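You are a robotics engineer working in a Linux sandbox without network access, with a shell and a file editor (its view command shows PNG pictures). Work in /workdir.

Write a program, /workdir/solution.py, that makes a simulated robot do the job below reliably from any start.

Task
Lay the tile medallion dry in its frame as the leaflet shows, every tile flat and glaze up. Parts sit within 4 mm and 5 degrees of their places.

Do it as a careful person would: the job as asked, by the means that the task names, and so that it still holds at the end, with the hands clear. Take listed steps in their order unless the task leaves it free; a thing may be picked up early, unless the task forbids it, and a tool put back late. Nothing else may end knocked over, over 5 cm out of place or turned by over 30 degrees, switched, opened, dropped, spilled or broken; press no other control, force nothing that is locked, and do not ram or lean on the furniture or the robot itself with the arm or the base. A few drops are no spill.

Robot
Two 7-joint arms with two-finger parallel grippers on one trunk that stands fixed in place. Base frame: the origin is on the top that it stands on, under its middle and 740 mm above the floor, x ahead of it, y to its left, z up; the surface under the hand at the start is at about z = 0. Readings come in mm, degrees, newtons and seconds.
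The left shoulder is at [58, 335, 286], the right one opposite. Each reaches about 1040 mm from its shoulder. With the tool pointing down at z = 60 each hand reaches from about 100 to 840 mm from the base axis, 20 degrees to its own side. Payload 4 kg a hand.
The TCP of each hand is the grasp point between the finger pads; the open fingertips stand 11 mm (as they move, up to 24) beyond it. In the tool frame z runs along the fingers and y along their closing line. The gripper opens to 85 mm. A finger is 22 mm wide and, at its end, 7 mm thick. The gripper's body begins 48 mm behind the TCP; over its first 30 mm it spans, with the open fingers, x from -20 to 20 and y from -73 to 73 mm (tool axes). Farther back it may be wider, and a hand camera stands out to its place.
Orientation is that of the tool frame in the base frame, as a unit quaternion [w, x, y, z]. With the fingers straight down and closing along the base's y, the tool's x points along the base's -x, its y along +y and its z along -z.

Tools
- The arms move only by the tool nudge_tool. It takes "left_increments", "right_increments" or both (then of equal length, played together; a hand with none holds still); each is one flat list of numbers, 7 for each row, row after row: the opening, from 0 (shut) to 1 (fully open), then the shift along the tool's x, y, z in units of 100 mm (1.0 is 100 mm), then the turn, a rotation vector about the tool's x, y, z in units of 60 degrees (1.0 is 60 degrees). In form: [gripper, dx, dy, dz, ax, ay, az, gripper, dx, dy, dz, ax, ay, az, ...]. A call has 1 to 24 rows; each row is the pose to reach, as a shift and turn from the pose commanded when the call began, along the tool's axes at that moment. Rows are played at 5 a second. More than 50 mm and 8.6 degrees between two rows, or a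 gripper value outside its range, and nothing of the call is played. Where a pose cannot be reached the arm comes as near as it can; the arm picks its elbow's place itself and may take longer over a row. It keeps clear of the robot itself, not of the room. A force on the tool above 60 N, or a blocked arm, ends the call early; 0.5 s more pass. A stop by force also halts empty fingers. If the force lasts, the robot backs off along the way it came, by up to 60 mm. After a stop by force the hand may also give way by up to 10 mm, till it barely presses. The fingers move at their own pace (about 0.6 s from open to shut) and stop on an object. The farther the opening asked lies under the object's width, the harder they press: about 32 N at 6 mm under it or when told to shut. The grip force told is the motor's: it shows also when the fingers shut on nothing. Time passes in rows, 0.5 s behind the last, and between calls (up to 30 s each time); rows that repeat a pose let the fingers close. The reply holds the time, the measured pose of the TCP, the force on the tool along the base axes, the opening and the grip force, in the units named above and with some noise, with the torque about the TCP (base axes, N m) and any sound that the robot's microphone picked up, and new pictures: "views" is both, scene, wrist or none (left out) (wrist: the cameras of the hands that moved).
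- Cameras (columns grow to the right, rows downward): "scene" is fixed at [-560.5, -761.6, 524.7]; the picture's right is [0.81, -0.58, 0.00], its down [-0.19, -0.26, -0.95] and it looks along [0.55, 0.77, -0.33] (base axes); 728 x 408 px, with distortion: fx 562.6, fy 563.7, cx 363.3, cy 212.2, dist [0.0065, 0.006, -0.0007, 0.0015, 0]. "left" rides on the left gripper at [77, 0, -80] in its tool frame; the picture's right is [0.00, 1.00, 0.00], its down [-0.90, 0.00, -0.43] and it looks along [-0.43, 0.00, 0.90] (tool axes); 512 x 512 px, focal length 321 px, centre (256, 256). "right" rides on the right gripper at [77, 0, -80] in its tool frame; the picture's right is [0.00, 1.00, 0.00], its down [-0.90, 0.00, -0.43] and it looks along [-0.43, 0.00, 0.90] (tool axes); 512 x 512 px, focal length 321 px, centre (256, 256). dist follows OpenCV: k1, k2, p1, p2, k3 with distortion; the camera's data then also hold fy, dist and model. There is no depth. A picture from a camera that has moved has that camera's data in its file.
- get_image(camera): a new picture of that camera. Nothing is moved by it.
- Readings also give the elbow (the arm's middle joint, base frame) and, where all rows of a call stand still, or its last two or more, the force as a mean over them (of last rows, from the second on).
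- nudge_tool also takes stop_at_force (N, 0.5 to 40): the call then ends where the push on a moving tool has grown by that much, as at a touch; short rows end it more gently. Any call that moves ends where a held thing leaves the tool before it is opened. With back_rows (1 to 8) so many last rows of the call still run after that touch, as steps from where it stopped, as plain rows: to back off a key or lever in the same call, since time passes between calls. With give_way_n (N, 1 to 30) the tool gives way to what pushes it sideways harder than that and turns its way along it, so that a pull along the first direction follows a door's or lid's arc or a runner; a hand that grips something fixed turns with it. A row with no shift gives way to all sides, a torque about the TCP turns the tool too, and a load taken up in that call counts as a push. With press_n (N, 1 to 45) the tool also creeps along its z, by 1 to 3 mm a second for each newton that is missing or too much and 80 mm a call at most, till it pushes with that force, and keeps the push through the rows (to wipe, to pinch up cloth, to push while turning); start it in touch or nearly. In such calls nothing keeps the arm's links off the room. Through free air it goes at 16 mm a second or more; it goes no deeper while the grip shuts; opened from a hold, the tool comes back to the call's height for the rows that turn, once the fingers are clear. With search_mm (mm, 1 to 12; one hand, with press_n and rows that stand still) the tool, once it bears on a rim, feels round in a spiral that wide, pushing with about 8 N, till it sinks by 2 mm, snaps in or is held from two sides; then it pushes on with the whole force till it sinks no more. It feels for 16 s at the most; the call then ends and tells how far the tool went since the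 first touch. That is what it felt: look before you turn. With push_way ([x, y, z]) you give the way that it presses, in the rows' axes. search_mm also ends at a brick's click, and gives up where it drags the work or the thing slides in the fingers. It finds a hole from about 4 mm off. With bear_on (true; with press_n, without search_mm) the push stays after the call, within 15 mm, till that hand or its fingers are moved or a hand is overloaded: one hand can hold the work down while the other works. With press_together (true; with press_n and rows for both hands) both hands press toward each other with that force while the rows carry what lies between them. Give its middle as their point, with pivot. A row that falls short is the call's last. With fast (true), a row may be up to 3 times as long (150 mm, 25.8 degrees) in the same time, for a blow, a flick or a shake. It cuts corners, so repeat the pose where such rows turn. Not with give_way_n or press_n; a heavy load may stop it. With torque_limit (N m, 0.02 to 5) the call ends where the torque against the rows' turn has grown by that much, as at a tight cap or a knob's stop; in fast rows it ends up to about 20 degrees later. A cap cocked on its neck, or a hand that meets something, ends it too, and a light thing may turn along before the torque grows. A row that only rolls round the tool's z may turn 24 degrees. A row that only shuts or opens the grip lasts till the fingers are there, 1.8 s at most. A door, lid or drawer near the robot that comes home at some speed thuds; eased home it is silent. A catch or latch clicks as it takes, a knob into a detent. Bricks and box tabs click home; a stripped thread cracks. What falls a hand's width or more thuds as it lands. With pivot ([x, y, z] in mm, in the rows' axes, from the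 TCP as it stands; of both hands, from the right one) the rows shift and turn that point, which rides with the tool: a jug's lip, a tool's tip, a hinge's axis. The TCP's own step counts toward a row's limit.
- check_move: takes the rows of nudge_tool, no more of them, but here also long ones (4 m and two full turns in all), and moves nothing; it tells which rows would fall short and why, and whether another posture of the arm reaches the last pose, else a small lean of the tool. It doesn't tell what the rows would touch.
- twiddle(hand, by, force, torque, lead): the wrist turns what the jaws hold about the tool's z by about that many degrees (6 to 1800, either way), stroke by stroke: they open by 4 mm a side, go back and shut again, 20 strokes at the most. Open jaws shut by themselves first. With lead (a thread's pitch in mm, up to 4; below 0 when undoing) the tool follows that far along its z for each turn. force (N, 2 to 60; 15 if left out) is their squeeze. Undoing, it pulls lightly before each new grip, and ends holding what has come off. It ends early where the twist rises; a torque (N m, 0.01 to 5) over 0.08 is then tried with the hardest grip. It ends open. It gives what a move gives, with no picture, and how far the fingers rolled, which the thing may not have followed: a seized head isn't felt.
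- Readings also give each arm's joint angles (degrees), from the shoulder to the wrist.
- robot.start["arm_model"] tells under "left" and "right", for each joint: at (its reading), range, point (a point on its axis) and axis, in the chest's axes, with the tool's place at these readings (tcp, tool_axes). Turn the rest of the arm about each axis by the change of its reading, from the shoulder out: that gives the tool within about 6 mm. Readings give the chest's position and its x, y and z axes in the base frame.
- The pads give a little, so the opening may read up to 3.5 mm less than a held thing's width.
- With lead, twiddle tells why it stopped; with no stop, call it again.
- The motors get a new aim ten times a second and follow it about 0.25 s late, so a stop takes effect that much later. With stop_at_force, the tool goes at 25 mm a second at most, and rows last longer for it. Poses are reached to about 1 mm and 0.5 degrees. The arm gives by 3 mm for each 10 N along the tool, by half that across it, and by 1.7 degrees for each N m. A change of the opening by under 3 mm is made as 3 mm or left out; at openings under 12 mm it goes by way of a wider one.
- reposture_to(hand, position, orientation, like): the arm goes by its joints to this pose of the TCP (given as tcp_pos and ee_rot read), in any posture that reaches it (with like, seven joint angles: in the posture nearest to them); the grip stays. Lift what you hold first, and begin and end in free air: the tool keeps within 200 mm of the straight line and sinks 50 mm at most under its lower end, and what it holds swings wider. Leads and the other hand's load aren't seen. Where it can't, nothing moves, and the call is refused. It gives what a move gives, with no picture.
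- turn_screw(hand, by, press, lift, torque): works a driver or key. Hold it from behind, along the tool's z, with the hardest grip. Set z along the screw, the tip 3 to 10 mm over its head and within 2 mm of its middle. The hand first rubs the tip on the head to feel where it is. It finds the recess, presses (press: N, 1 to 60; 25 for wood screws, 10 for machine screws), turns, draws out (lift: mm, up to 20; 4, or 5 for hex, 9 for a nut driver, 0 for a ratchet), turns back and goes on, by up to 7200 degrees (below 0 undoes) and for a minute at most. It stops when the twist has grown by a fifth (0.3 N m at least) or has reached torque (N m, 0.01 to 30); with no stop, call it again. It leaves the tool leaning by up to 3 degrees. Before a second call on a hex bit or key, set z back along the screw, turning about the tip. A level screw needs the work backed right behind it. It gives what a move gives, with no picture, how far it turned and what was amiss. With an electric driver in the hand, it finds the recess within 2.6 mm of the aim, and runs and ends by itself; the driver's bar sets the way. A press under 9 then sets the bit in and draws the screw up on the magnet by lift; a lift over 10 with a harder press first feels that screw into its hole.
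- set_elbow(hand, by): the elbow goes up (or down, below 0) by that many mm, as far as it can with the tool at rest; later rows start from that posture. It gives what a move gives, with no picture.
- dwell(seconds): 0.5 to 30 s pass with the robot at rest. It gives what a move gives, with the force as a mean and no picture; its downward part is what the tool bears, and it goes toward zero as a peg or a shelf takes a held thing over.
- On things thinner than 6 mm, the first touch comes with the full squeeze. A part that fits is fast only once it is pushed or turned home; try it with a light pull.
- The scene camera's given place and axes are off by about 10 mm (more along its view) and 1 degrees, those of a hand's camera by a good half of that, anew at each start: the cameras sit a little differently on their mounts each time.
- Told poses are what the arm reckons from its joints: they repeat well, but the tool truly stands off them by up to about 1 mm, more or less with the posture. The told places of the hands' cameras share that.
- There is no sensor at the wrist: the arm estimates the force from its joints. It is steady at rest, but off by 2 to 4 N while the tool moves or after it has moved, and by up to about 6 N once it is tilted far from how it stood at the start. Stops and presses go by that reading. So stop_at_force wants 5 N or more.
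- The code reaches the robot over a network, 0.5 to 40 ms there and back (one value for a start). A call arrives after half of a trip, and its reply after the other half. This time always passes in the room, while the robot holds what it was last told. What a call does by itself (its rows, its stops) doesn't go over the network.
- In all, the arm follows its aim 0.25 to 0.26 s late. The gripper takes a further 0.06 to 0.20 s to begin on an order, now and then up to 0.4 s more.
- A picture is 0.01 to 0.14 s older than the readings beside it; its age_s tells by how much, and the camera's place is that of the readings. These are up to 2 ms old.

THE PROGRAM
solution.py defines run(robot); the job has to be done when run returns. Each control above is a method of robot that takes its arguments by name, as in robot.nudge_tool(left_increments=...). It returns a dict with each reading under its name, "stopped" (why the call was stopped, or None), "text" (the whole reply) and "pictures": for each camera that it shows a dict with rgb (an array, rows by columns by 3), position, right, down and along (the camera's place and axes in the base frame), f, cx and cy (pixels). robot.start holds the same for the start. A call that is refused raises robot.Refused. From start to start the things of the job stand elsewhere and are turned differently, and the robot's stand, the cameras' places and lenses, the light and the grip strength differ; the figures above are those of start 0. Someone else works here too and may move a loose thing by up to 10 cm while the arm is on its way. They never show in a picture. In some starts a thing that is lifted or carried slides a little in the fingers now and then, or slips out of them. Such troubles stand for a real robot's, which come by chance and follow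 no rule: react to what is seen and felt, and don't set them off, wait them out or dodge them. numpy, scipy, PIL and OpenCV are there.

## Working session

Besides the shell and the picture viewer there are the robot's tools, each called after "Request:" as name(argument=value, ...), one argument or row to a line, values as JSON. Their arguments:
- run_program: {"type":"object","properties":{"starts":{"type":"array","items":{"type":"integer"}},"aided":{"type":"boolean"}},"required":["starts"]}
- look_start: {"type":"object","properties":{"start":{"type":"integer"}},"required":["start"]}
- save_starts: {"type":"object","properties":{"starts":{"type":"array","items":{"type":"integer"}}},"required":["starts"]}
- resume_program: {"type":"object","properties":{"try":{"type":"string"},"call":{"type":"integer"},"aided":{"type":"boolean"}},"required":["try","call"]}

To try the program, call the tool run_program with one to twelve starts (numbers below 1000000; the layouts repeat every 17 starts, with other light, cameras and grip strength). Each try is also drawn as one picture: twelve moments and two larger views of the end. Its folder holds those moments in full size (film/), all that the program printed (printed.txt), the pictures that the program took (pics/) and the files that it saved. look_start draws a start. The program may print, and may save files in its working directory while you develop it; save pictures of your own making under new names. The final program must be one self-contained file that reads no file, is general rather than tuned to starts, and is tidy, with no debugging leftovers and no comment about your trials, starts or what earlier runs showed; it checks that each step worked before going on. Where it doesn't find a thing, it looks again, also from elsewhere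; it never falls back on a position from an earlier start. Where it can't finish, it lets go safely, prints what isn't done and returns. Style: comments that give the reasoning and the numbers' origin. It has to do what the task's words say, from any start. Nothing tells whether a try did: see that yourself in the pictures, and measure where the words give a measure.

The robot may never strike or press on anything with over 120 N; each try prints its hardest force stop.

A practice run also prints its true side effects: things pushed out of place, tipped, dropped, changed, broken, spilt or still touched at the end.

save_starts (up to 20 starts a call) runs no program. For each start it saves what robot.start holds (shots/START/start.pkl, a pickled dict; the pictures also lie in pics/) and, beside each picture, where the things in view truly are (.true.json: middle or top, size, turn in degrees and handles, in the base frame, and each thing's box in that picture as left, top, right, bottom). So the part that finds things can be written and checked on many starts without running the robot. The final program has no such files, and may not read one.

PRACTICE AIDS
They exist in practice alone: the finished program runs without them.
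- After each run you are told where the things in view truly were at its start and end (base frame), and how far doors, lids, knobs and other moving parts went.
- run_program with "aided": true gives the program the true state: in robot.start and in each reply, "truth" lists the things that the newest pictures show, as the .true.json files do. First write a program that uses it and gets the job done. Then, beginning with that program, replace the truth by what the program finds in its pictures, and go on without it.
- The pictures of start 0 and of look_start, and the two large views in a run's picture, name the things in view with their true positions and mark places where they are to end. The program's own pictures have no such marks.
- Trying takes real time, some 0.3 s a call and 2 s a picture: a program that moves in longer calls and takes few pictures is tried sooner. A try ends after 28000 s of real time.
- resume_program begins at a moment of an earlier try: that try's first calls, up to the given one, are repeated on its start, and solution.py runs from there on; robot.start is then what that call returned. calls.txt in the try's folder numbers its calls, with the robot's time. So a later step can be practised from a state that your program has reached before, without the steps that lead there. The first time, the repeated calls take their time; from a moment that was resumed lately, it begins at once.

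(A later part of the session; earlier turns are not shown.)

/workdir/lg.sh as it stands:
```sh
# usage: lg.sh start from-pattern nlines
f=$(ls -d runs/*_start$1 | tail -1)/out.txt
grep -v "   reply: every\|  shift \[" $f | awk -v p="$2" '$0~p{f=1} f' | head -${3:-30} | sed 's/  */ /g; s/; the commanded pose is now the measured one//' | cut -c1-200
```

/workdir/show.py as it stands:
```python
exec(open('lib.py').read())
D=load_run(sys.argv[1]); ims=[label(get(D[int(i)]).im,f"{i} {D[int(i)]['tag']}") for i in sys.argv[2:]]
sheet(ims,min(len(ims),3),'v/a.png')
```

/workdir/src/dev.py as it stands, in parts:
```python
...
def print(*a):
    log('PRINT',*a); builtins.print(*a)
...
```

```bash
cd /workdir && cat src/10_vision.py
```

```text
# ---------------------------------------------------------------------------------------------
# Pictures
# ---------------------------------------------------------------------------------------------

# Pictures are balanced so that the blue table top has this colour; that cancels the cast and the
# brightness of each camera, and all colour limits below are relative to it.
TABLE_RGB = np.array([105.0, 125.0, 147.0], np.float32)

# Per kind, weights on red, green and blue that make it brighter than what it may lie next to.
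# Glare adds white, which weights that sum to 0 cancel. Brown needs a second set against wood.
CONTRAST = {
    "green": [(-0.7, 1.2, -0.5)],
    "cream": [(0.2, 1.0, -0.4)],
    "star": [(-0.5, -0.4, 0.9)],
    "pencil": [(1.0, -0.8, -0.2), (-0.2, -0.5, 0.7)],
    "wood": [(1.0, 0.0, -0.4)],
}


class Camera:
    """A hand camera: where it is told to be on the tool, and how far it is off that."""

    def __init__(self, picture, tool):
        self.mount = tool.inverse() * told_pose(picture)
        self.error = np.zeros(6)
        self.calibrated = False
        self.table_rgb = TABLE_RGB

    def balance(self, views):
        """Take the table's colour as the commonest one on the table just before the robot."""
        x, y = np.meshgrid(np.arange(120, 480, 6.0), np.arange(-360, 360, 6.0))
        points = np.stack([x, y, 0 * x], -1).reshape(-1, 3)
        samples = []
        for view in views:
            uv = view.project(points)
            u, v = uv[view.shows(uv)].round().astype(int).T
            samples.append(cv2.blur(view.raw, (3, 3))[v, u])
        logs = np.log(np.vstack(samples) + 4.0)
        hue = logs[:, [0, 2]] - logs[:, [1]]
        mode = np.median(hue, axis=0)
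        for radius in (0.15, 0.1, 0.06, 0.06):
            near = np.linalg.norm(hue - mode, axis=1) < radius
            mode = hue[near].mean(0)
        self.table_rgb = (np.exp(np.median(logs[near], axis=0)) - 4.0).astype(np.float32)


def told_pose(picture):
    axes = np.array([picture["right"], picture["down"], picture["along"]]).T
    return Pose(picture["position"], Rotation.from_matrix(axes).as_matrix())


class View:
    """One picture of a hand camera."""

    def __init__(self, camera, picture, opening):
        self.camera, self.opening = camera, opening
        self.raw = np.asarray(picture["rgb"], np.float32)
        self.told = told_pose(picture)
        self.tool = self.told * camera.mount.inverse()
        self.f = float(picture["f"])
        self.centre = np.array([picture["cx"], picture["cy"]]) - 0.5
        self.refresh()

    def refresh(self):
        """Take up the camera's latest calibration, and mask the gripper."""
        self.pose = self.told.varied(self.camera.error)
        self.rgb = self.raw * (TABLE_RGB / self.camera.table_rgb)
        self.open = np.ones(self.raw.shape[:2], np.uint8)
        self._classes = None
        gap, tip = self.opening / 2, tip_reach(self.opening)
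        slack = 1.2 if self.camera.calibrated else 7.0
        self.hide(self.tool(box_corners((-38, 38), (-45, 45), (-70, -52))))
        for side in (-1, 1):
            pad = box_corners((-11 - slack, 11 + slack), (gap - slack, gap + 7 + slack), (tip - 39, tip + slack))
            back = box_corners((-9 - slack, 9 + slack), (gap + 6, gap + 15 + slack), (tip - 39, tip - 5))
            links = np.vstack([box_corners((-20, 20), (gap + 1 - slack, gap + 38), (tip - 38 + slack,)),
                               box_corners((-20, 20), (5, 75), (-55,))])
            for part in (pad, back, links):
                self.hide(self.tool(part * [1, side, 1]))

    def hide(self, corners, mask=None):
        uv = np.clip(self.project(corners), -3000, 3000).round().astype(np.int32)
        cv2.fillConvexPoly(self.open if mask is None else mask, cv2.convexHull(uv), 0)

    def project(self, points, pose=None):
        pose = pose or self.pose
        q = (np.asarray(points, float) - pose.p) @ pose.R
        return q[..., :2] / np.maximum(q[..., 2:], 1.0) * self.f + self.centre

    def shows(self, uv, mask=None):
        mask = self.open if mask is None else mask
        rows, columns = mask.shape
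        u, v = uv[..., 0], uv[..., 1]
        inside = (u > 2) & (v > 2) & (u < columns - 3) & (v < rows - 3)
        return inside & (mask[np.clip(v, 0, rows - 1).astype(int), np.clip(u, 0, columns - 1).astype(int)] > 0)

    def sample(self, image, points):
        """The image at a two-dimensional array of points, and which of them it shows."""
        uv = np.clip(self.project(points), -9, 9999).astype(np.float32)
        return cv2.remap(image, uv, None, cv2.INTER_LINEAR), self.shows(uv)

    def classes(self):
        """For each material, from 0 to 1, how much each pixel looks like it."""
        if self._classes is None:
            logs = np.log((cv2.GaussianBlur(self.rgb, (0, 0), 0.8) + 4.0) / (TABLE_RGB + 4.0))
            red, light, blue = logs[..., 0] - logs[..., 1], logs[..., 1], logs[..., 2] - logs[..., 1]
            # Against the table, (red, blue) is about (-0.3, -0.35) for green, (0.2, -0.3) for
            # cream, (0.45, -0.6) for wood, (0.5, -0.2) for brown and (0.15, -0.16) for grey.
            # Glare draws each of them toward grey.
            wood = ramp(red, 0.25, 0.35) * ramp(blue, -0.33, -0.43)
            self._classes = {
                "table": ramp(np.hypot(red, blue), 0.16, 0.10) * ramp(light, -1.5, -1.2),
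                "wood": wood * ramp(light, -0.9, -0.6),
                "green": ramp(blue, -0.08, -0.16) * ramp(red, 0.08, 0.01),
                "cream": ramp(blue, -0.12, -0.2) * ramp(red, 0.06, 0.12) * (1 - wood) * ramp(light, -0.05, 0.15),
                "pencil": ramp(red, 0.14, 0.26) * (1 - wood) * ramp(light, 0.3, 0.1) * ramp(red + blue, -0.05, 0.05),
                "blue": ramp(blue, 0.07, 0.16),
                "white": ramp(light, 0.1, 0.35),
            }
        return self._classes


class Grid:
    """A level raster, rows along y and columns along x, on which pictures are laid out."""

    def __init__(self, low, high, cell):
        self.low, self.cell = np.array(low, float), cell
        self.xy = np.stack(np.meshgrid(np.arange(low[0], high[0], cell), np.arange(low[1], high[1], cell)), -1)

    def points(self, z):
        return np.dstack([self.xy, np.full(self.xy.shape[:2], z)])

    def best_pose(self, layers, yaws, score):
        """Where and how turned a pattern of boxes fits best, as (score, x, y, yaw).

        score is given a function mean(layer, length, width, dx, dy), which averages a layer over a
        box of the pattern for all of the pattern's places at once.
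        """
        rows, columns = self.xy.shape[:2]
        side = int(math.hypot(rows, columns)) + 2
        best = (-math.inf, 0.0, 0.0, 0.0)
        for yaw in yaws:
            back = np.zeros((2, 3))
            back[:, :2] = turned(yaw)[:2, :2]
            back[:, 2] = np.array([columns, rows]) / 2 - back[:, :2] @ [side / 2, side / 2]
            upright = [cv2.warpAffine(layer.astype(np.float32), back, (side, side),
                                      flags=cv2.INTER_LINEAR | cv2.WARP_INVERSE_MAP) for layer in layers]

            def mean(layer, length, width, dx=0.0, dy=0.0):
                box = tuple(2 * int(extent / self.cell / 2) + 1 for extent in (length, width))
                means = cv2.blur(upright[layer], box, borderType=cv2.BORDER_CONSTANT)
                return np.roll(means, (-round(dy / self.cell), -round(dx / self.cell)), (0, 1))

            _, top, _, where = cv2.minMaxLoc(score(mean))
            if top > best[0]:
                best = (top, *(self.low + self.cell * (back @ [*where, 1])), yaw)
        return best


def work_area(cell):
    """All of the table that the arms can get at."""
    return Grid((-200, -900), (1200, 900), cell)


def ring_mean(mean, layer, length, width, band):
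    """The mean over a band round a box."""
    inner, outer = length * width, (length + 2 * band) * (width + 2 * band)
    return (mean(layer, length + 2 * band, width + 2 * band) * outer
            - mean(layer, length, width) * inner) / (outer - inner)


# ---------------------------------------------------------------------------------------------
# Finding things by their colour and shape, to a few millimetres
# ---------------------------------------------------------------------------------------------

def find_frame(views):
    """The frame as a square ring of wood, or None. Its turn is known to a quarter only."""
    grid = work_area(4.0)
    wood, seen = 0.0, 0.01
    for view in views:
        layer, shown = view.sample(view.classes()["wood"], grid.points(RIM))
        wood, seen = wood + layer * shown, seen + shown

    def score(mean):
        sides = [mean(0, 2 * INNER, 20, 0, s * 100) for s in (-1, 1)] + [mean(0, 20, 2 * INNER, s * 100) for s in (-1, 1)]
        return (np.mean(sides, 0) + np.min(sides, 0)) / 2 - mean(0, 150, 150)

    fit, x, y, yaw = grid.best_pose([wood / seen], np.arange(0, 90, 2.0), score)
    return Pose.level(x, y, 0, yaw) if fit > 0.25 else None


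def turn_to_top(frame, views):
    """The frame's pose turned so that its y points at the rail with the dark lettering."""
    u, v = np.meshgrid(np.arange(-36, 36, 0.5), np.arange(INNER + 4, OUTER - 4, 0.5))
    strip = np.dstack([u, v, np.full(u.shape, RIM)])
    choices = [frame.spun(turn) for turn in (0, 90, 180, 270)]
    ink = []
    for choice in choices:
        shares = [0.0]
        for view in views:
            red, shown = view.sample(view.rgb[..., 0], choice(strip))
            if shown.all():
                shares.append(np.mean(red < 0.62 * np.percentile(red, 70)))
        ink.append(np.median(shares[1:] or shares))
    order = np.argsort(ink)
    if ink[order[-1]] < ink[order[-2]] + 0.04:
        return None
    return choices[order[-1]]


class Table:
    """Where pictures show the table bare, and its whole top as the convex hull of that."""

    def __init__(self, views):
        self.grid = work_area(4.0)
        self.bare = np.zeros(self.grid.xy.shape[:2], np.float32)
        for view in views:
            layer, shown = view.sample(view.classes()["table"], self.grid.points(0))
            self.bare = np.maximum(self.bare, layer * shown)
        solid = cv2.morphologyEx((self.bare > 0.5).astype(np.uint8), cv2.MORPH_OPEN, np.ones((7, 7), np.uint8))
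        outlines, _ = cv2.findContours(solid, cv2.RETR_EXTERNAL, cv2.CHAIN_APPROX_SIMPLE)
        self.top = np.zeros_like(solid)
        if outlines:
            cv2.fillConvexPoly(self.top, cv2.convexHull(max(outlines, key=cv2.contourArea)), 1)

    def holds(self, points):
        cells = np.round((points[..., :2] - self.grid.low) / self.grid.cell).astype(int)
        inside = np.clip(cells, 0, np.array(self.top.shape[::-1]) - 1)
        return (self.top[inside[..., 1], inside[..., 0]] > 0) & np.all(cells == inside, -1)


def find_leaflet(table, frame):
    """The middle of the leaflet's lower edge, with x pointing out of its face, or None.

    It is the patch of its size that hides the table while the table shows before and beside it.
    """
    def score(mean):
        before = mean(0, 16, LEAFLET_WIDTH, 12)
        behind = mean(0, 24, LEAFLET_WIDTH - 10, -14) + mean(0, 110, LEAFLET_WIDTH - 10, -60)
        beside = [mean(0, 50, 24, -25, s * (LEAFLET_WIDTH / 2 + 16)) for s in (-1, 1)]
        frame_before = mean(1, 400, 440, 320) > 1e-4
        return ((before + beside[0] + beside[1]) / 3 - behind) * frame_before

    # It stands to be read by one who works at the frame, so the frame's middle lies before it.
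    middle = np.linalg.norm(table.grid.xy - frame.p[:2], axis=-1) < 10
    fit, x, y, yaw = table.grid.best_pose([table.bare, middle], np.arange(0, 360, 2.0), score)
    return Pose.level(x, y, 0, yaw) if fit > 0.55 else None


def find_tiles(view, kind, grid, ground, allowed):
    """The tiles of a kind that a picture shows, lying at the ground's height in a raster's allowed cells."""
    found = []
    length, width, height, _ = SIZES[kind]
    points = grid.points(ground + (height if kind != "pencil" else 0.7 * height))
    glaze, shown = view.sample(view.classes()["blue" if kind == "star" else kind], points)
    white = view.sample(view.classes()["white"], points)[0] * shown
    glaze = glaze * shown * allowed
    blobs = cv2.morphologyEx((glaze > 0.5).astype(np.uint8), cv2.MORPH_CLOSE, np.ones((3, 3), np.uint8))
    _, labels, stats, _ = cv2.connectedComponentsWithStats(blobs)

    def score(mean):
        around = ring_mean(mean, 0, length + 4, width + 6, 8)
        if kind == "star":  # a blue border, and white in the middle
            return np.minimum(ring_mean(mean, 0, 37, 37, 6) / 0.85, 1.6 * mean(1, 22, 22)) - around
        return mean(0, length - 2, width - 2) - around

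    for label, (column, row, columns, rows, cells) in enumerate(stats):
        share = cells * grid.cell ** 2 / (length * width)
        if label == 0 or not 0.35 < share < 6:
            continue
        pad = int(20 / grid.cell)
        window = np.s_[max(row - pad, 0):row + rows + pad, max(column - pad, 0):column + columns + pad]
        xy = grid.xy[window]
        patch = Grid(xy[0, 0], xy[-1, -1] + grid.cell / 2, grid.cell)
        rest = glaze[window] * cv2.dilate((labels[window] == label).astype(np.uint8), np.ones((3, 3), np.uint8))
        # Tiles of one kind that touch make one blob: take them out of it one by one.
        for _ in range(3):
            layers = [rest, white[window]]
            yaw = patch.best_pose(layers, np.arange(0, 90 if kind == "star" else 180, 5.0), score)[3]
            fit, x, y, yaw = patch.best_pose(layers, yaw + np.arange(-3, 3.1, 1.0), score)
            if fit < 0.55:
                break
            tile = Tile(kind, Pose.level(x, y, 0, yaw), fit)
            covered = tile.distance(patch.points(0)) < 3
            tile.pose = tile.pose.at_height(np.mean(ground[window][covered]))
            rest = rest * ~covered
            if view.shows(view.project(tile.corners())).mean() < 0.9:
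                tile.score -= 0.3
            found.append(tile)
            if rest.sum() * grid.cell ** 2 < 0.5 * length * width:
                break
    return found


# ---------------------------------------------------------------------------------------------
# Measuring things by their edges, to a few tenths of a millimetre
# ---------------------------------------------------------------------------------------------

# Points on a thing's edges in its own axes, the level way out of it there, and the edge's number.
Outline = namedtuple("Outline", "points outward side")
Fit = namedtuple("Fit", "pose support seen misfit marks")


def join_edges(edges):
    """An outline from (outward direction, distance from the middle, height, half length) each."""
    points, outward, side = [], [], []
    for number, (normal, distance, z, half) in enumerate(edges):
        normal = np.array(normal, float)
        along = np.linspace(-half, half, max(7, int(half / 1.5)))
        points.append(normal * distance + UP * z + np.outer(along, np.cross(UP, normal)))
        outward.append(np.tile(normal, (len(along), 1)))
        side.append(np.full(len(along), number))
    return Outline(np.vstack(points), np.vstack(outward), np.concatenate(side))


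SIDES = ((1, 0, 0), (0, 1, 0), (-1, 0, 0), (0, -1, 0))
FRAME_OUTLINE = join_edges([(side, OUTER, RIM, OUTER - 4) for side in SIDES]
                           + [(-np.array(side), -INNER, RIM, INNER - 4) for side in SIDES])


def tile_outline(tile, view, feet):
    """A tile's rounded top edges where the view grazes them; with feet, a side in view counts too."""
    length, width, height, radius = tile.size
    eye = tile.pose.inverse()(view.pose.p)
    edges = []
    for side in SIDES:
        distance, half = (length / 2, width / 2) if side[0] else (width / 2, length / 2)
        graze = math.atan2(distance - eye @ side, eye[2] - height)
        if graze < 0:
            edges.append((side, distance, 0.0 if feet else height - radius, half - radius - 1))
        else:
            edges.append((side, distance - radius * (1 - math.cos(graze)),
                          height - radius * (1 - math.sin(graze)), half - radius - 1))
    return join_edges(edges)


def trace_edges(view, kind, mask, pose, outline, reach):
    """Look across each outline point, up to reach pixels off, for the steepest fall in contrast."""
    uv = view.project(pose(outline.points))
    along = view.project(pose(outline.points + np.cross(UP, outline.outward))) - uv
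    along /= np.linalg.norm(along, axis=1, keepdims=True) + 1e-9
    normal = along[:, ::-1] * [1, -1]
    normal *= np.sign(np.sum((view.project(pose(outline.points + outline.outward)) - uv) * normal, 1))[:, None]
    offsets = np.arange(-reach - 3, reach + 3.01, 0.25)
    across = uv[:, None] + normal[:, None] * offsets[:, None]
    profile = np.mean([cv2.remap(view.rgb, np.clip(across + along[:, None] * step, -9, 9999).astype(np.float32), None,
                                 cv2.INTER_LINEAR, borderMode=cv2.BORDER_REPLICATE) for step in (-2, -1, 0, 1, 2)], 0)
    fall = np.max(-4 * gaussian_filter1d(profile @ np.array(CONTRAST[kind]).T, 2.5, axis=1, order=1), axis=2)
    peaks = (fall >= np.roll(fall, 1, 1)) & (fall > np.roll(fall, -1, 1)) & (np.abs(offsets) <= reach)
    best = np.argmax(fall * peaks * np.exp(-0.5 * (offsets / reach) ** 2), axis=1).clip(1, len(offsets) - 2)
    rows = np.arange(len(uv))
    before, peak, after = fall[rows, best - 1], fall[rows, best], fall[rows, best + 1]
    offset = offsets[best] + 0.125 * np.clip((after - before) / (2 * peak - before - after + 1e-6), -1, 1)
    spots = uv + normal * offset[:, None]
    shown = view.shows(uv + 2 * normal, mask) & view.shows(uv - 2 * normal, mask)
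    # The grain alone makes falls of up to about 1.5 grey levels a pixel.
    return spots, normal, shown, shown & view.shows(spots, mask) & peaks[rows, best] & (peak > 2.0)


def fit_outline(view, kind, pose, outline, spread, reach, hidden=()):
    """Move an outline from pose onto the picture's edges.

    spread is how far the pose may be off along and about each of its axes, and reach how far its
    edges may be, in mm. hidden lists the corners of things in the way. The result tells, edge by
    edge, how many points are in view and what share of these lies on an edge of the picture.
    """
    mask = view.open.copy()
    for corners in hidden:
        view.hide(corners, mask)
    scale = view.f / np.linalg.norm(pose.p - view.pose.p)
    # Rounded edges blur by 0.6 mm, and a pencil tile's flanks mirror their surroundings for twice that.
    blur = max(1.2, scale * (1.3 if kind == "pencil" else 0.65))
    # An edge's points share their errors, so each edge counts as one point good to a third of that.
    weight = 3 / blur / np.sqrt(np.bincount(outline.side))[outline.side]
    spread, x = np.array(spread, float), np.zeros(6)
    for reach in np.maximum(reach * scale / np.array([1, 2, 4, 8]), 1.5 + blur):
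        spots, normal, shown, good = trace_edges(view, kind, mask, pose.varied(x), outline, reach)

        def misses(x):
            return np.sum((view.project(pose.varied(x)(outline.points)) - spots) * normal, 1)

        for width in np.maximum(reach / np.array([1.5, 3, 4]), blur):
            miss = misses(x)
            slope = np.stack([(misses(x + step) - miss) / 0.01 for step in np.eye(6) * 0.01], 1)
            trust = good * weight ** 2 / (1 + (miss / width) ** 2) ** 2
            x -= np.linalg.solve(slope.T * trust @ slope + np.diag(spread ** -2),
                                 slope.T * trust @ miss + x / spread ** 2)
    on_edge = good & (np.abs(misses(x)) < blur)
    seen = np.bincount(outline.side, shown)
    support = np.bincount(outline.side, on_edge) / np.maximum(seen, 1)
    off = np.where(good, np.minimum(np.abs(misses(x)), 1.5 * blur), 1.5 * blur)
    misfit = np.sum(shown * (weight * off) ** 2) + np.sum((x / spread) ** 2)
    return Fit(pose.varied(x), support, seen, misfit, (outline.points[on_edge], spots[on_edge], normal[on_edge]))


def fit_tile(view, tile, spread, reach, hidden=()):
    """A side that faces the camera may look like the glaze or lie in shadow, so try it both ways."""
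    fits = [fit_outline(view, tile.kind, tile.pose, tile_outline(tile, view, feet), spread, reach, hidden)
            for feet in (True, False)]
    return min(fits, key=lambda fit: fit.misfit)


def mean_support(fit):
    return np.sum(fit.support * (fit.seen >= 4)) / max(np.sum(fit.seen >= 4), 1)


def quality(fit):
    """The mean support of the edges in view; 0 unless they pin the thing down both ways."""
    support = fit.support * (fit.seen >= 4)
    return mean_support(fit) if min(support[0::2].max(), support[1::2].max()) >= 0.5 else 0.0


def calibrate(views, frame):
    """Find each camera's error on its mount from pictures of the frame with the hand turned.

    Returns the frame's pose, or None if the pictures are too few or do not agree.
    """
    marks = []
    for view in views:
        fit = fit_outline(view, "wood", frame, FRAME_OUTLINE, (15, 15, 15, 2, 2, 3), 22)
        fit = fit_outline(view, "wood", fit.pose, FRAME_OUTLINE, (8, 8, 8, 2, 2, 2), 7)
        if quality(fit) > 0.6 and np.sum(fit.support * fit.seen > 15) >= 5:
            marks.append((view, *fit.marks))
    used = [view.camera for view, *_ in marks]
    cameras = list(dict.fromkeys(view.camera for view in views))
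    if any(used.count(camera) < 3 for camera in cameras):
        return None

    def unpack(x):
        return frame.varied([x[0], x[1], 0, 0, 0, x[2]]), dict(zip(cameras, x[3:].reshape(-1, 6)))

    def misses(x):
        pose, errors = unpack(x)
        each = [np.sum((view.project(pose(points), view.told.varied(errors[view.camera])) - spots) * normal, 1)
                for view, points, spots, normal in marks]
        # A mount is good to about 6 mm and 0.6 degrees; that settles what the pictures leave open.
        return np.concatenate(each + [2 * error / [6, 6, 10, 0.6, 0.6, 0.6] for error in errors.values()])

    result = least_squares(misses, np.concatenate([np.zeros(3)] + [camera.error for camera in cameras]), loss="soft_l1")
    if np.median(np.abs(result.fun)) > 1.5:
        return None
    frame, errors = unpack(result.x)
    for camera in cameras:
        camera.error, camera.calibrated = errors[camera], True
    return frame
```

```bash
cd /workdir && ls runs | tail -20; sh lg.sh 46 "survey" 150 | grep -v "  laid" | cut -c1-190
```

```text
007_start18
007_start19
007_start20
007_start21
007_start22
007_start23
007_start24
007_start25
007_start26
007_start27
007_start28
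007_start29
008_start17
009_start35
010_start34
010_start37
010_start38
010_start41
010_start46
010_start47
[51 96s v19] survey frame [ 560.1 90.7 -179.9] leaflet [ 593.5 -156.8 92. ] [array([-2.2, 5.2, -6.8, 0.1, -0.4, -0.2]), array([-1. , -1.8, -0.3, 0.2, 0.7, 0. ])] [('s', 1.12), ('c', 1.01), (
[51 96s v19] ===== upper green tile
[53 117s v20] pick right cost 1.9 [ 171.9 286.8 -0.2 -120.2 0. -0. ] grip -33.0 [ 0. -5.] final TRUE [173.0, 286.0, 5.0] y60.0 t0 z[0.0, 10.0]
[54 118s v20] reply: right hand out of reach, approached as far as the arm can row 2 (row 2: the arm would meet the robot's body; short by 29.0 mm and 7.0 degrees)
[54 118s v20] PRINT At the upper green tile: the right arm fell 81 mm and 19 degrees short.
[56 121s v21] pick right cost 3.9 [ 171.8 286.9 -0.1 -120.3 0. -0. ] grip -33.0 [ 0. -5.] final TRUE [173.0, 286.0, 5.0] y60.0 t0 z[0.0, 10.0]
[57 124s v21] reply: right hand out of reach, approached as far as the arm can row 3 (row 3: the arm would meet the robot's body; short by 20.0 mm and 5.0 degrees)
[57 124s v21] PRINT At the upper green tile: the right arm fell 64 mm and 16 degrees short.
[61 138s v22] pick left cost 4.3 [791.2 257.9 -0. 94.9 -0. -0. ] grip 3.0 [12. 24.] relay [730. 270. 90.] TRUE [790.0, 258.0, 5.0] y95.0 t0 z[0.0, 10.0]
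[67 146s v23] feel True left [-0.3 0.2 3.8] tip 1.0 load None
[72 155s v23] feel True left [ 0.1 -0. 4.9] tip 3.9 load 0.9
[76 160s v24] pick left cost 0.2 [730.2 269.6 0. 79.2 -0. -0. ] grip 0.0 [0. 0.] final TRUE [730.0, 269.0, 5.0] y79.0 t0 z[0.0, 10.0]
[83 167s v25] feel True left [ 0.2 -0.2 3.8] tip 0.7 load None
[87 172s v26] load 48.8 [-0.7 0.1 -5.7 -0. -1. -0. ] at [731. 270.6 38.8 79.2 -0.7 -0.1] TRUE [730.0, 270.0, 44.0] y79.0 t0 z[39.0, 49.0]
[91 180s v26] reply: left hand out of reach, approached as far as the arm can row 1
[91 180s v26] set_elbow [51.5, 50.4, 36.6, 83.7, -33.7, 55.9, -6.2] [35.0, 46.5, 6.5, 82.8, -6.0, 50.0, -26.7]
[92 180s v27] load 48.8 [-0.7 0.1 -5.7 -0.1 -1. 0. ] at [536.3 40.7 41.1 179.8 0.1 0.4] TRUE [536.0, 41.0, 47.0] y180.0 t1 z[41.0, 52.0]
[94 182s v28] load 48.8 [-0.7 0.1 -5.7 -0.1 -1. 0. ] at [536.3 39.5 24.7 179.8 0.1 0.4] TRUE [536.0, 40.0, 30.0] y180.0 t1 z[25.0, 36.0]
[98 186s v28] feel False left [ 0.1 -0.1 2.1] tip 17.0 load 11.5
[102 190s v29] laid upper green tile [-0.8 0.2] -0.1 [535.9 40.5] TRUE [535.0, 40.0, 17.0] y180.0 t0 z[12.0, 22.0]
[102 190s v29] ===== star tile
[104 192s v30] pick left cost 0.1 [399.7 -13.6 -0.1 174.1 0. -0. ] grip 0.0 [0. 0.] final TRUE [399.0, -14.0, 5.0] y-96.0 t0 z[0.0, 10.0]
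[110 199s v31] feel True left [-0.5 -0.2 3.8] tip 0.5 load None
[114 203s v32] load 48.8 [ 0.9 0. -5.3 0. 1.4 -0. ] at [400.4 -14.2 39.6 174. 1.4 -0.2] TRUE [399.0, -14.0, 45.0] y-96.0 t0 z[40.0, 50.0]
[116 207s v32] stopped: stopped in row 9 (left hand): the held thing left the tool
[116 207s v32] PRINT At the star tile: the left arm was stopped: stopped in row 9 (left hand): the held thing left the tool.
[120 212s v33] pick left cost 0.3 [ 495.8 39.1 22. -141.1 -0. 0. ] grip 0.0 [0. 0.] final TRUE [495.0, 39.0, 27.0] y-141.0 t0 z[22.0, 32.0]
[126 221s v34] feel True left [ 0.9 -1.1 3.5] tip 22.2 load None
[130 225s v35] load 48.8 [ 0.8 0. -4.8 -0. 0.1 0. ] at [ 496.1 38.3 39.8 -141.1 0.2 0.2] TRUE [495.0, 38.0, 45.0] y-141.0 t0 z[40.0, 50.0]
[132 231s v35] stopped: stopped in row 20 (left hand): the held thing left the tool
[132 231s v35] PRINT At the star tile: the left arm was stopped: stopped in row 20 (left hand): the held thing left the tool.
[136 235s v36] pick left cost 0.3 [563.9 101.4 12. 86.8 -0. -0. ] grip 0.0 [0. 0.] final TRUE [563.0, 101.0, 17.0] y87.0 t0 z[12.0, 22.0]
[144 244s v37] feel True left [-0.5 0. 3.7] tip 12.5 load None
[149 249s v38] load 49.1 [-0.4 -0. -5.3 0. 0.1 -0. ] at [564.3 100.4 40.1 86.7 0.2 0.1] TRUE [564.0, 101.0, 44.0] y86.0 t0 z[39.0, 50.0]
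[151 250s v39] load 49.1 [-0.3 -0. -5.4 0. 0.2 -0. ] at [564.2 100.4 39.7 86.7 0.3 0.1] TRUE [563.0, 101.0, 44.0] y86.0 t0 z[39.0, 49.0]
[153 251s v40] load 49.1 [-0.1 0. -5.6 -0.1 0.3 -0. ] at [561. 92.4 23.9 89.9 0.2 0.1] TRUE [560.0, 93.0, 28.0] y90.0 t0 z[23.0, 34.0]
[157 256s v40] feel True left [ 0.5 -0.1 2.7] tip 17.9 load 12.4
[161 260s v41] laid star tile [-0.2 0.3] 0.3 [560.4 90.4] TRUE [560.0, 89.0, 17.0] y90.0 t0 z[12.0, 22.0]
[161 260s v41] ===== left cream tile
[167 274s v42] pick right cost 0.2 [365.4 211.5 0. -45.5 -0. -0. ] grip 0.0 [0. 0.] final TRUE [366.0, 210.0, 5.0] y134.0 t0 z[0.0, 10.0]
[173 281s v43] feel True left [0.6 0.1 3.6] tip 0.4 load None
[177 285s v44] load 48.8 [-0.5 0.1 -5.3 0. 0.1 -0. ] at [365.6 211.6 40.1 -45.5 0.3 0.2] TRUE [367.0, 210.0, 45.0] y134.0 t0 z[40.0, 50.0]
[180 289s v45] load 48.8 [-0.3 0.1 -5.4 -0. 0.2 -0. ] at [612.6 65.2 39.4 -89.7 -0. 0.1] TRUE [613.0, 64.0, 44.0] y90.0 t0 z[39.0, 50.0]
[183 292s v46] load 48.8 [-0.3 0.1 -5.5 -0. 0.3 -0. ] at [611.7 65.6 26.3 -89.7 0.1 0.1] TRUE [612.0, 64.0, 31.0] y90.0 t0 z[26.0, 37.0]
[185 294s v46] feel False left [ 0.2 -0.1 0.1] tip 22.9 load 17.6
[189 298s v47] laid left cream tile [0.1 0. ] 0.4 [610. 65.7] TRUE [610.0, 65.0, 17.0] y90.0 t0 z[12.0, 22.0]
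[189 298s v47] ===== lower green tile
[191 303s v48] pick right cost 4.1 [ 171.9 286.7 -0.2 -120.2 0. 0. ] grip -28.0 [ 0. 10.] final TRUE [173.0, 286.0, 5.0] y60.0 t0 z[0.0, 10.0]
[192 306s v48] reply: right hand out of reach, approached as far as the arm can row 7 (row 7: the arm would meet the robot's body; short by 5.0 mm and 3.0 degrees)
[192 306s v48] PRINT At the lower green tile: the right arm fell 27 mm and 14 degrees short.
[194 309s v49] pick right cost 5.3 [ 171.8 286.6 -0.2 -120.2 0. 0. ] grip -3.0 [-24. -12.] relay [ 190. 240. -120.] TRUE [173.0, 286.0, 5.0] y60.0 t0 z[0.0, 10.0]
[200 317s v50] feel True left [ 0.5 -0.4 3.9] tip 0.4 load None
[202 321s v50] PRINT At the lower green tile: the fingers shut to 42 mm on the green tile.
[206 326s v51] pick right cost 2.6 [ 173.9 281.9 -0.2 -126.9 0. 0. ] grip -11.0 [ 0. -5.] final TRUE [175.0, 281.0, 5.0] y53.0 t0 z[0.0, 10.0]
[207 328s v51] reply: right hand out of reach, approached as far as the arm can row 4 (row 4: the arm would meet the robot's body; short by 13.0 mm and 3.0 degrees)
[207 328s v51] PRINT At the lower green tile: the right arm fell 13 mm and 3 degrees short.
[211 336s v52] pick right cost 3.4 [173.7 281.4 -0. 53. -0. 0. ] grip 32.0 [0. 0.] final TRUE [175.0, 281.0, 5.0] y53.0 t0 z[0.0, 10.0]
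[218 345s v53] feel True left [-0.2 -0.8 3.8] tip 0.6 load None
[224 351s v54] load 49.1 [-32.5 -0.3 -6. 0.4 0.2 0. ] at [172.8 281.3 39.6 53.7 0.3 0.2] TRUE [174.0, 281.0, 44.0] y54.0 t0 z[39.0, 49.0]
[229 361s v55] load 49.1 [-32.4 -0.3 -6.2 0.7 0.2 0. ] at [ 584. 143.8 40.1 -179.6 0.1 0. ] TRUE [584.0, 143.0, 45.0] y-180.0 t0 z[40.0, 50.0]
[233 365s v56] load 49.1 [-32.4 -0.3 -6.4 0.8 0.2 0. ] at [ 584. 143.7 26.3 -180. -0. 0. ] TRUE [584.0, 143.0, 31.0] y180.0 t0 z[26.0, 37.0]
[236 368s v56] feel False left [ 0.2 -0.6 0.3] tip 23.4 load 16.9
[240 372s v57] laid lower green tile [ 1.5 -0.5] 0.0 [583.6 141.2] TRUE [584.0, 140.0, 17.0] y180.0 t0 z[12.0, 22.0]
[240 372s v57] ===== right cream tile
[247 386s v58] pick left cost 8.2 [ 943.3 188.6 0. -141.3 -0. -0. ] grip 23.0 [-12. 45.] relay [ 730. 270. -120.] TRUE [942.0, 188.0, 5.0] y-141.0 t0 z[0.0, 10.0]
[255 396s v59] feel False left [ 0.4 -0. 3.8] tip 0.8 load None
[261 405s v59] reply: left hand out of reach, approached as far as the arm can row 1
[261 405s v59] set_elbow [43.9, 66.3, 39.2, 69.2, 12.9, 48.0, -95.3] [35.2, 62.5, 19.4, 68.8, 35.8, 52.7, -109.1]
[262 408s v59] feel True left [0.8 0.4 4.3] tip 2.6 load 0.3
[266 414s v60] pick left cost 0.2 [728.5 270.6 0.1 70.2 0. 0. ] grip 0.0 [0. 0.] final TRUE [728.0, 270.0, 5.0] y-110.0 t0 z[0.0, 10.0]
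[269 422s v60] reply: left hand out of reach, approached as far as the arm can row 1
[269 422s v60] set_elbow [-7.2, 69.6, -39.3, 46.6, 38.3, 73.2, 88.4] [-0.3, 65.4, -15.6, 47.4, 15.2, 68.6, 97.9]
[274 427s v61] feel True left [0.2 0.2 3.7] tip 0.8 load None
[278 432s v62] load 48.8 [ 0.6 0.1 -5.1 -0. -0. -0. ] at [728.8 269.9 40.2 70.2 -0. -0.1] TRUE [728.0, 270.0, 44.0] y-110.0 t0 z[39.0, 49.0]
[280 434s v62] stopped: stopped in row 5 (left hand): the held thing left the tool
[280 434s v62] PRINT At the right cream tile: the left arm was stopped: stopped in row 5 (left hand): the held thing left the tool.
[284 439s v63] pick left cost 7.8 [685.7 225.1 10.7 92.7 -0. 25.5] grip -29.0 [24. 24.] relay [730. 240. 90.] TRUE [686.0, 225.0, 16.0] y-87.0 t28 z[0.0, 32.0]
[292 450s v64] feel False left [0.4 0.3 0.4] tip 2.9 load None
[298 460s v64] feel True left [ 1.3 -0.3 5.2] tip 5.5 load 1.3
[302 465s v65] pick left cost 0.3 [743.5 240.5 0.1 71. -0. 0. ] grip 0.0 [0. 0.] final TRUE [743.0, 240.0, 5.0] y-109.0 t0 z[0.0, 10.0]
[309 472s v66] feel True left [ 0.5 -0.2 3.6] tip 0.8 load None
[313 477s v67] load 48.8 [ 0.5 0.1 -5.3 -0. -0. -0. ] at [743.7 239.7 40.1 70.9 -0. -0.3] TRUE [743.0, 240.0, 44.0] y-109.0 t0 z[39.0, 49.0]
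[316 481s v68] load 48.8 [ 0.4 0.1 -5.3 -0. -0. 0. ] at [507.5 118.6 39.7 90. -0.1 -0.3] TRUE [507.0, 119.0, 44.0] y-90.0 t0 z[39.0, 49.0]
[320 484s v69] load 48.8 [ 0.4 0.1 -5.4 -0.1 -0.1 0. ] at [507.5 118.3 26.1 89.9 0.2 0. ] TRUE [507.0, 119.0, 30.0] y-90.0 t0 z[25.0, 36.0]
[323 487s v69] feel False left [ 0.2 -0.2 -0. ] tip 22.7 load 17.6
[327 492s v70] laid right cream tile [ 0.1 -0.1] 0.1 [510. 115.7] TRUE [510.0, 115.0, 17.0] y-90.0 t0 z[12.0, 22.0]
[327 492s v70] ===== top pencil tile
[330 502s v70] stopped: stopped in row 20 (right hand): the force on the tool passed its limit at 70 N (the readings are from after the stop)
[330 502s v70] PRINT At the top pencil tile: the right arm was stopped: stopped in row 20 (right hand): the force on the tool passed its limit at 70 N (the readings are from after the stop).
[331 503s v70] stopped: stopped in row 4 (right hand): the force on the tool passed its limit at 86 N (the readings are from after the stop)
[331 503s v70] PRINT At the top pencil tile: the right arm was stopped: stopped in row 4 (right hand): the force on the tool passed its limit at 86 N (the readings are from after the stop).
[332 504s v70] stopped: stopped in row 4 (right hand): the force on the tool passed its limit at 69 N (the readings are from after the stop)
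[332 504s v70] PRINT At the top pencil tile: the right arm was stopped: stopped in row 4 (right hand): the force on the tool passed its limit at 69 N (the readings are from after the stop).
[333 506s v70] stopped: stopped in row 4 (right hand): the force on the tool passed its limit at 66 N (the readings are from after the stop)
[333 506s v70] PRINT At the top pencil tile: the right arm was stopped: stopped in row 4 (right hand): the force on the tool passed its limit at 66 N (the readings are from after the stop).
[336 509s v71] pick right cost 0.3 [292.9 51.8 -0.1 -47.6 0. 0. ] grip 0.0 [0. 0.] final TRUE [293.0, 50.0, 10.0] y-48.0 t0 z[0.0, 20.0]
[344 518s v72] feel True left [-0.5 -0.2 3.7] tip 0.6 load None
[348 523s v73] load 12.9 [ 0. 0. -11. -0. -0. -0.] at [293.5 51.5 39.6 -47.7 -0. 0. ] TRUE [294.0, 50.0, 46.0] y-48.0 t0 z[36.0, 56.0]
[352 529s v74] load 12.9 [ 0.1 0. -11. -0. -0. -0. ] at [550.8 5. 39.7 179.9 0.2 -0.3] TRUE [551.0, 4.0, 45.0] y180.0 t1 z[34.0, 56.0]
[352 529s v74] shift None
[352 529s v74] PRINT At the top pencil tile: the frame does not show under the held tile.
[357 536s v74] feel True left [ 0.4 0.5 33.8] tip 40.7 load 29.8
[361 541s v75] pick right cost 0.1 [ 673.2 -55.8 0. -177.1 0. -0. ] grip 0.0 [0. 0.] final TRUE [670.0, -57.0, 31.0] y-177.0 t4 z[19.0, 42.0]
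[364 544s v76] PRINT At the top pencil tile: the pencil tile is no longer where it was seen.
[367 550s v77] pick right cost 0.6 [163.7 52.7 -0.1 -67.1 0. -0. ] grip -2.0 [ 0. -5.] final TRUE [164.0, 52.0, 10.0] y-67.0 t0 z[0.0, 20.0]
[374 558s v78] feel True left [-0.3 0.6 3.7] tip 0.4 load None
[378 562s v79] load 12.9 [ -1.3 0. -12.2 -0. 5. -0. ] at [163.9 52.9 40.1 -67. -0. 0.1] TRUE [165.0, 52.0, 49.0] y-67.0 t0 z[38.0, 59.0]
[380 567s v80] load 12.9 [ -1.3 0. -12.3 -0. 5. -0. ] at [ 550.5 5. 40.7 -179.7 0.2 -0. ] TRUE [551.0, 4.0, 49.0] y-180.0 t0 z[38.0, 60.0]
[384 570s v81] load 12.9 [ -1.3 0. -12.3 -0. 5. -0. ] at [551. 6.6 24.3 179.8 0.2 -0.1] TRUE [551.0, 5.0, 33.0] y180.0 t0 z[22.0, 43.0]
[387 574s v81] feel True left [ 0.5 -0.2 4.4] tip 32.7 load 21.4
[389 576s v81] feel True left [-0.2 -0.1 4.1] tip 24.9 load 13.6
[393 580s v82] laid top pencil tile [0.2 0.2] 0.0 [553.1 8.5] TRUE [552.0, 8.0, 22.0] y-180.0 t0 z[12.0, 32.0]
[393 580s v82] ===== left pencil tile
[400 594s v83] pick left cost 0.5 [ 657.6 -58.7 -0. -177.1 0. -0. ] grip 2.0 [0. 5.] final TRUE [670.0, -57.0, 31.0] y-177.0 t4 z[19.0, 42.0]
[403 597s v84] PRINT At the left pencil tile: the pencil tile is no longer where it was seen.
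[417 626s v86] PRINT At the left pencil tile: the pencil tile lies out of reach.
[423 634s v89] PRINT At the left pencil tile: no pencil tile shows near [530. -77.].
[432 656s v92] pick right cost 1.1 [ 668.8 -60.3 -0. -177.1 -0. -0. ] grip 33.0 [0. 0.] final TRUE [670.0, -57.0, 31.0] y-177.0 t4 z[19.0, 42.0]
[435 660s v93] PRINT At the left pencil tile: the pencil tile is no longer where it was seen.
[441 674s v94] pick left cost 1.7 [ 676.4 -57.4 -0. -177.1 -0. -0. ] grip -12.0 [ 0. 10.] final TRUE [670.0, -57.0, 31.0] y-177.0 t4 z[19.0, 42.0]
[444 677s v95] PRINT At the left pencil tile: the pencil tile is no longer where it was seen.
[448 686s v96] pick left cost 1.9 [676.1 -57.3 0. 2.9 0. 0. ] grip -19.0 [ 0. -5.] final TRUE [670.0, -58.0, 31.0] y-177.0 t4 z[19.0, 42.0]
[455 692s v97] feel True left [-0. -0.6 25.8] tip 22.8 load None
[455 692s v97] PRINT At the left pencil tile: the fingers met something 23 mm too high.
[462 708s v98] pick right cost 2.0 [ 674.5 -52.3 0. -177.8 0. 0. ] grip -33.0 [0. 0.] final TRUE [672.0, -54.0, 31.0] y-178.0 t4 z[20.0, 43.0]
[465 712s v99] PRINT At the left pencil tile: the pencil tile is no longer where it was seen.
[472 725s v100] pick left cost 2.7 [ 678.1 -53.7 -0. -177.8 0. -0. ] grip 19.0 [0. 5.] final TRUE [672.0, -54.0, 31.0] y-178.0 t4 z[20.0, 43.0]
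[479 732s v101] feel True left [-0. 0.1 25.9] tip 22.9 load None
[479 732s v101] PRINT At the left pencil tile: the fingers met something 23 mm too high.
[487 747s v102] pick right cost 2.8 [ 676.7 -52.9 0. -177.8 0. -0. ] grip 2.0 [0. 5.] final TRUE [672.0, -54.0, 31.0] y-178.0 t4 z[20.0, 43.0]
[490 750s v103] PRINT At the left pencil tile: the pencil tile is no longer where it was seen.
[496 767s v104] pick left cost 2.8 [ 681.5 -53.7 0. -177.8 -0. 0. ] grip 55.0 [0. 0.] final TRUE [672.0, -54.0, 31.0] y-178.0 t4 z[20.0, 43.0]
[498 774s v104] PRINT At the left pencil tile: the left arm fell 8 mm and 1 degrees short.
[499 775s v104] PRINT Giving up: the left pencil tile could not be laid
[503 783s v104] PRINT Not done: left pencil tile, bottom pencil tile, right pencil tile
[503 783s v104] real 422
```

```bash
cd /workdir && grep "survey" runs/010_start46/out.txt | cut -c150-500; python3 - <<'E'
import json
for t in json.load(open('shots/12/pics/000_scene.true.json')):
    print(t if not isinstance(t,dict) else {k:t[k] for k in t if k in('name','centre','yaw')})
E
sed -n 326,336p runs/010_start46/calls.txt | cut -c1-330; ls runs/010_start46 runs/010_start46/film
```

```text
,  0.2,  0.7,  0. ])] [('s', 1.12), ('c', 1.01), ('c', 1.0), ('p', 0.99), ('g', 0.99), ('p', 0.99), ('g', 0.98), ('p', 0.97), ('p', 0.74)]
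time_s
things
326 491.6 s nudge_tool
327 491.6 s get_image
328 496.5 s nudge_tool
329 497.3 s nudge_tool
330 501.6 s nudge_tool
331 503.0 s nudge_tool
332 504.4 s nudge_tool
333 505.9 s nudge_tool
334 508.4 s nudge_tool
335 509.4 s nudge_tool
336 509.4 s get_image
runs/010_start46:
calls.txt
film
film.png
out.txt
pics
printed.txt
solution.py
views.pkl

runs/010_start46/film:
00_0s.png
01_36s.png
02_73s.png
03_117s.png
04_149s.png
05_189s.png
06_265s.png
07_334s.png
08_412s.png
09_511s.png
10_702s.png
11_783s.png
```

```bash
cd /workdir && python3 show.py 46 70 71 74 75 76 85
```

```text
(no output)
```

View /workdir/v/a.png

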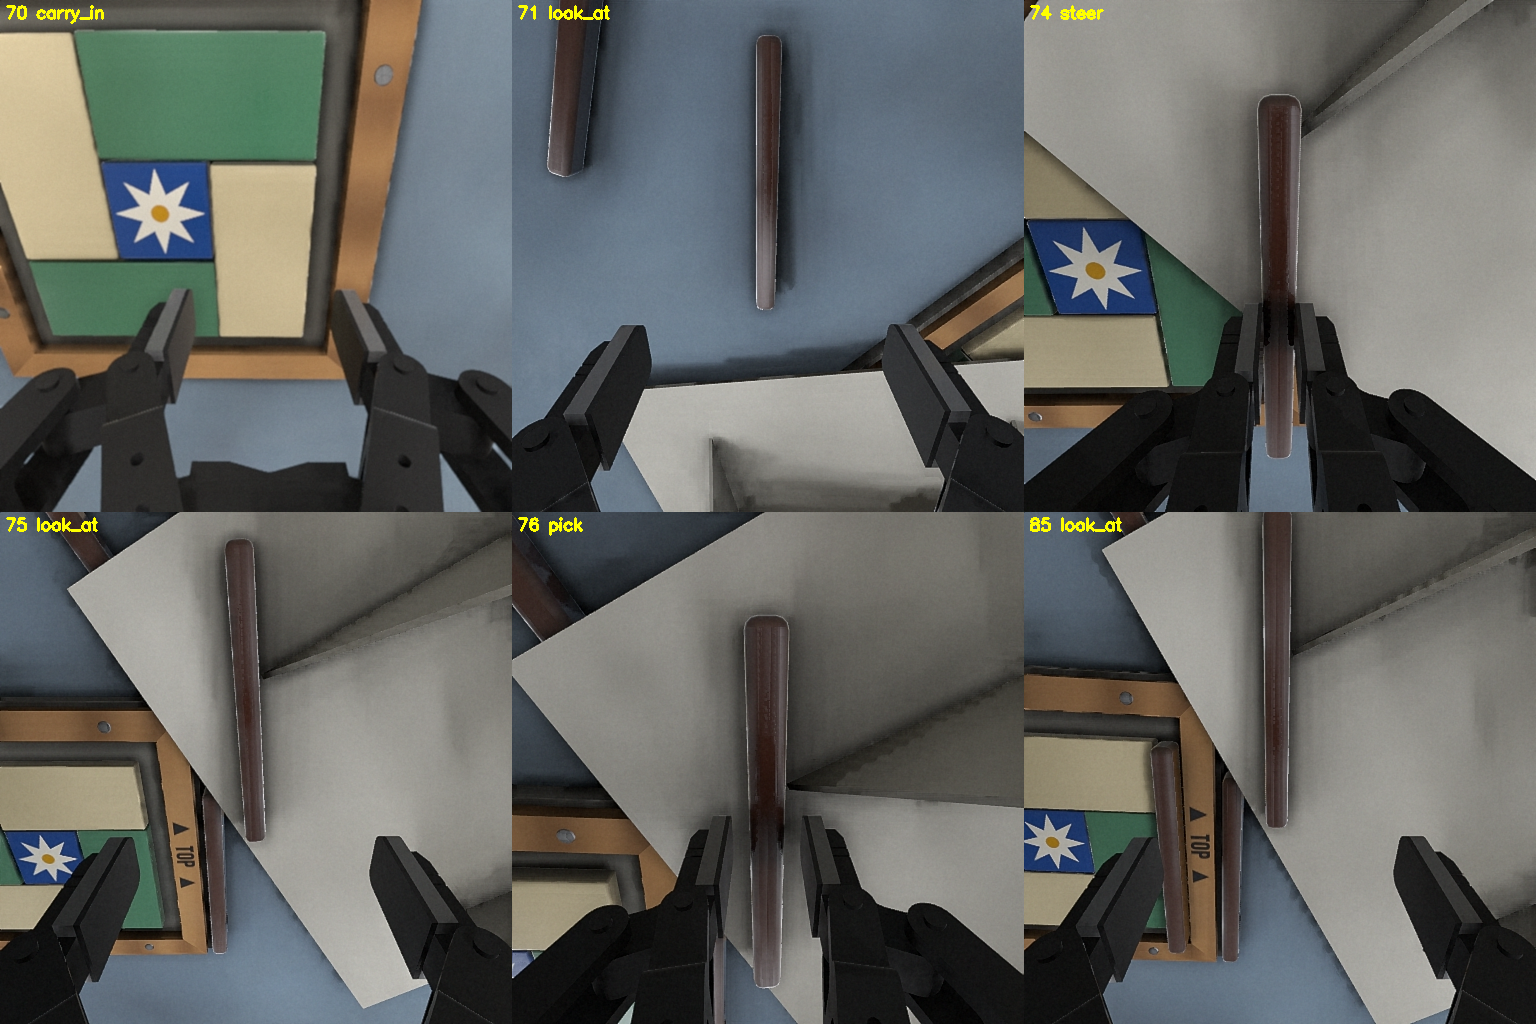

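```bash
cd /workdir && python3 - <<'E'
import cv2,numpy as np
ims=[cv2.imread(f'runs/010_start46/film/{n}.png') for n in ('00_0s','08_412s','09_511s','11_783s')]
print(ims[0].shape)
cv2.imwrite('v/a.png',np.vstack([np.hstack(ims[:2]),np.hstack(ims[2:])]))
import json
print(json.dumps(json.load(open('shots/12/pics/000_scene.true.json')))[:1800])
E
cat runs/010_start46/printed.txt | tail -5 | cut -c1-300
```

```text
(400, 640, 3)
{"time_s": 0.0, "things": [{"name": "blue star tile", "centre": [399.0, -14.0, 5.0], "size": [49.0, 49.0, 10.0], "yaw": -96.0, "tilt": 0, "foot_top_z": [0.0, 10.0], "box": [345, 177, 372, 191]}, {"name": "green wall tile", "centre": [790.0, 258.0, 5.0], "size": [99.0, 49.0, 10.0], "yaw": 95.0, "tilt": 0, "foot_top_z": [0.0, 10.0], "box": [301, 285, 368, 326]}, {"name": "brown pencil tile", "centre": [533.0, -80.0, 10.0], "size": [163.0, 13.0, 20.0], "yaw": -33.0, "tilt": 0, "foot_top_z": [0.0, 20.0], "box": [266, 185, 334, 203]}, {"name": "cream wall tile", "centre": [366.0, 210.0, 5.0], "size": [99.0, 49.0, 10.0], "yaw": 134.0, "tilt": 0, "foot_top_z": [0.0, 10.0], "box": [420, 195, 467, 211]}, {"name": "brown pencil tile", "centre": [779.0, 34.0, 10.0], "size": [163.0, 13.0, 20.0], "yaw": 35.0, "tilt": 0, "foot_top_z": [0.0, 20.0], "box": [234, 228, 264, 282]}, {"name": "green wall tile", "centre": [173.0, 286.0, 5.0], "size": [99.0, 49.0, 10.0], "yaw": 60.0, "tilt": 0, "foot_top_z": [0.0, 10.0], "box": [491, 173, 532, 195]}, {"name": "brown pencil tile", "centre": [293.0, 50.0, 10.0], "size": [163.0, 13.0, 20.0], "yaw": -48.0, "tilt": 0, "foot_top_z": [0.0, 20.0], "box": [372, 170, 436, 181]}, {"name": "cream wall tile", "centre": [942.0, 188.0, 5.0], "size": [99.0, 49.0, 10.0], "yaw": -141.0, "tilt": 0, "foot_top_z": [0.0, 10.0], "box": [203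, 313, 254, 365]}, {"name": "brown pencil tile", "centre": [164.0, 52.0, 10.0], "size": [163.0, 13.0, 20.0], "yaw": -67.0, "tilt": 0, "foot_top_z": [0.0, 20.0], "box": [402, 155, 461, 166]}, {"name": "leaflet", "centre": [594.0, -250.0, 133.0], "size": [420.0, 193.0, 265.0], "yaw": -178.0, "tilt": 0, "foot_top_z": [0.0, 265.0], "box": [116, 63, 320, 233]}]}
At the left pencil tile: the fingers met something 23 mm too high.
At the left pencil tile: the pencil tile is no longer where it was seen.
At the left pencil tile: the left arm fell 8 mm and 1 degrees short.
Giving up: the left pencil tile could not be laid
Not done: left pencil tile, bottom pencil tile, right pencil tile
```

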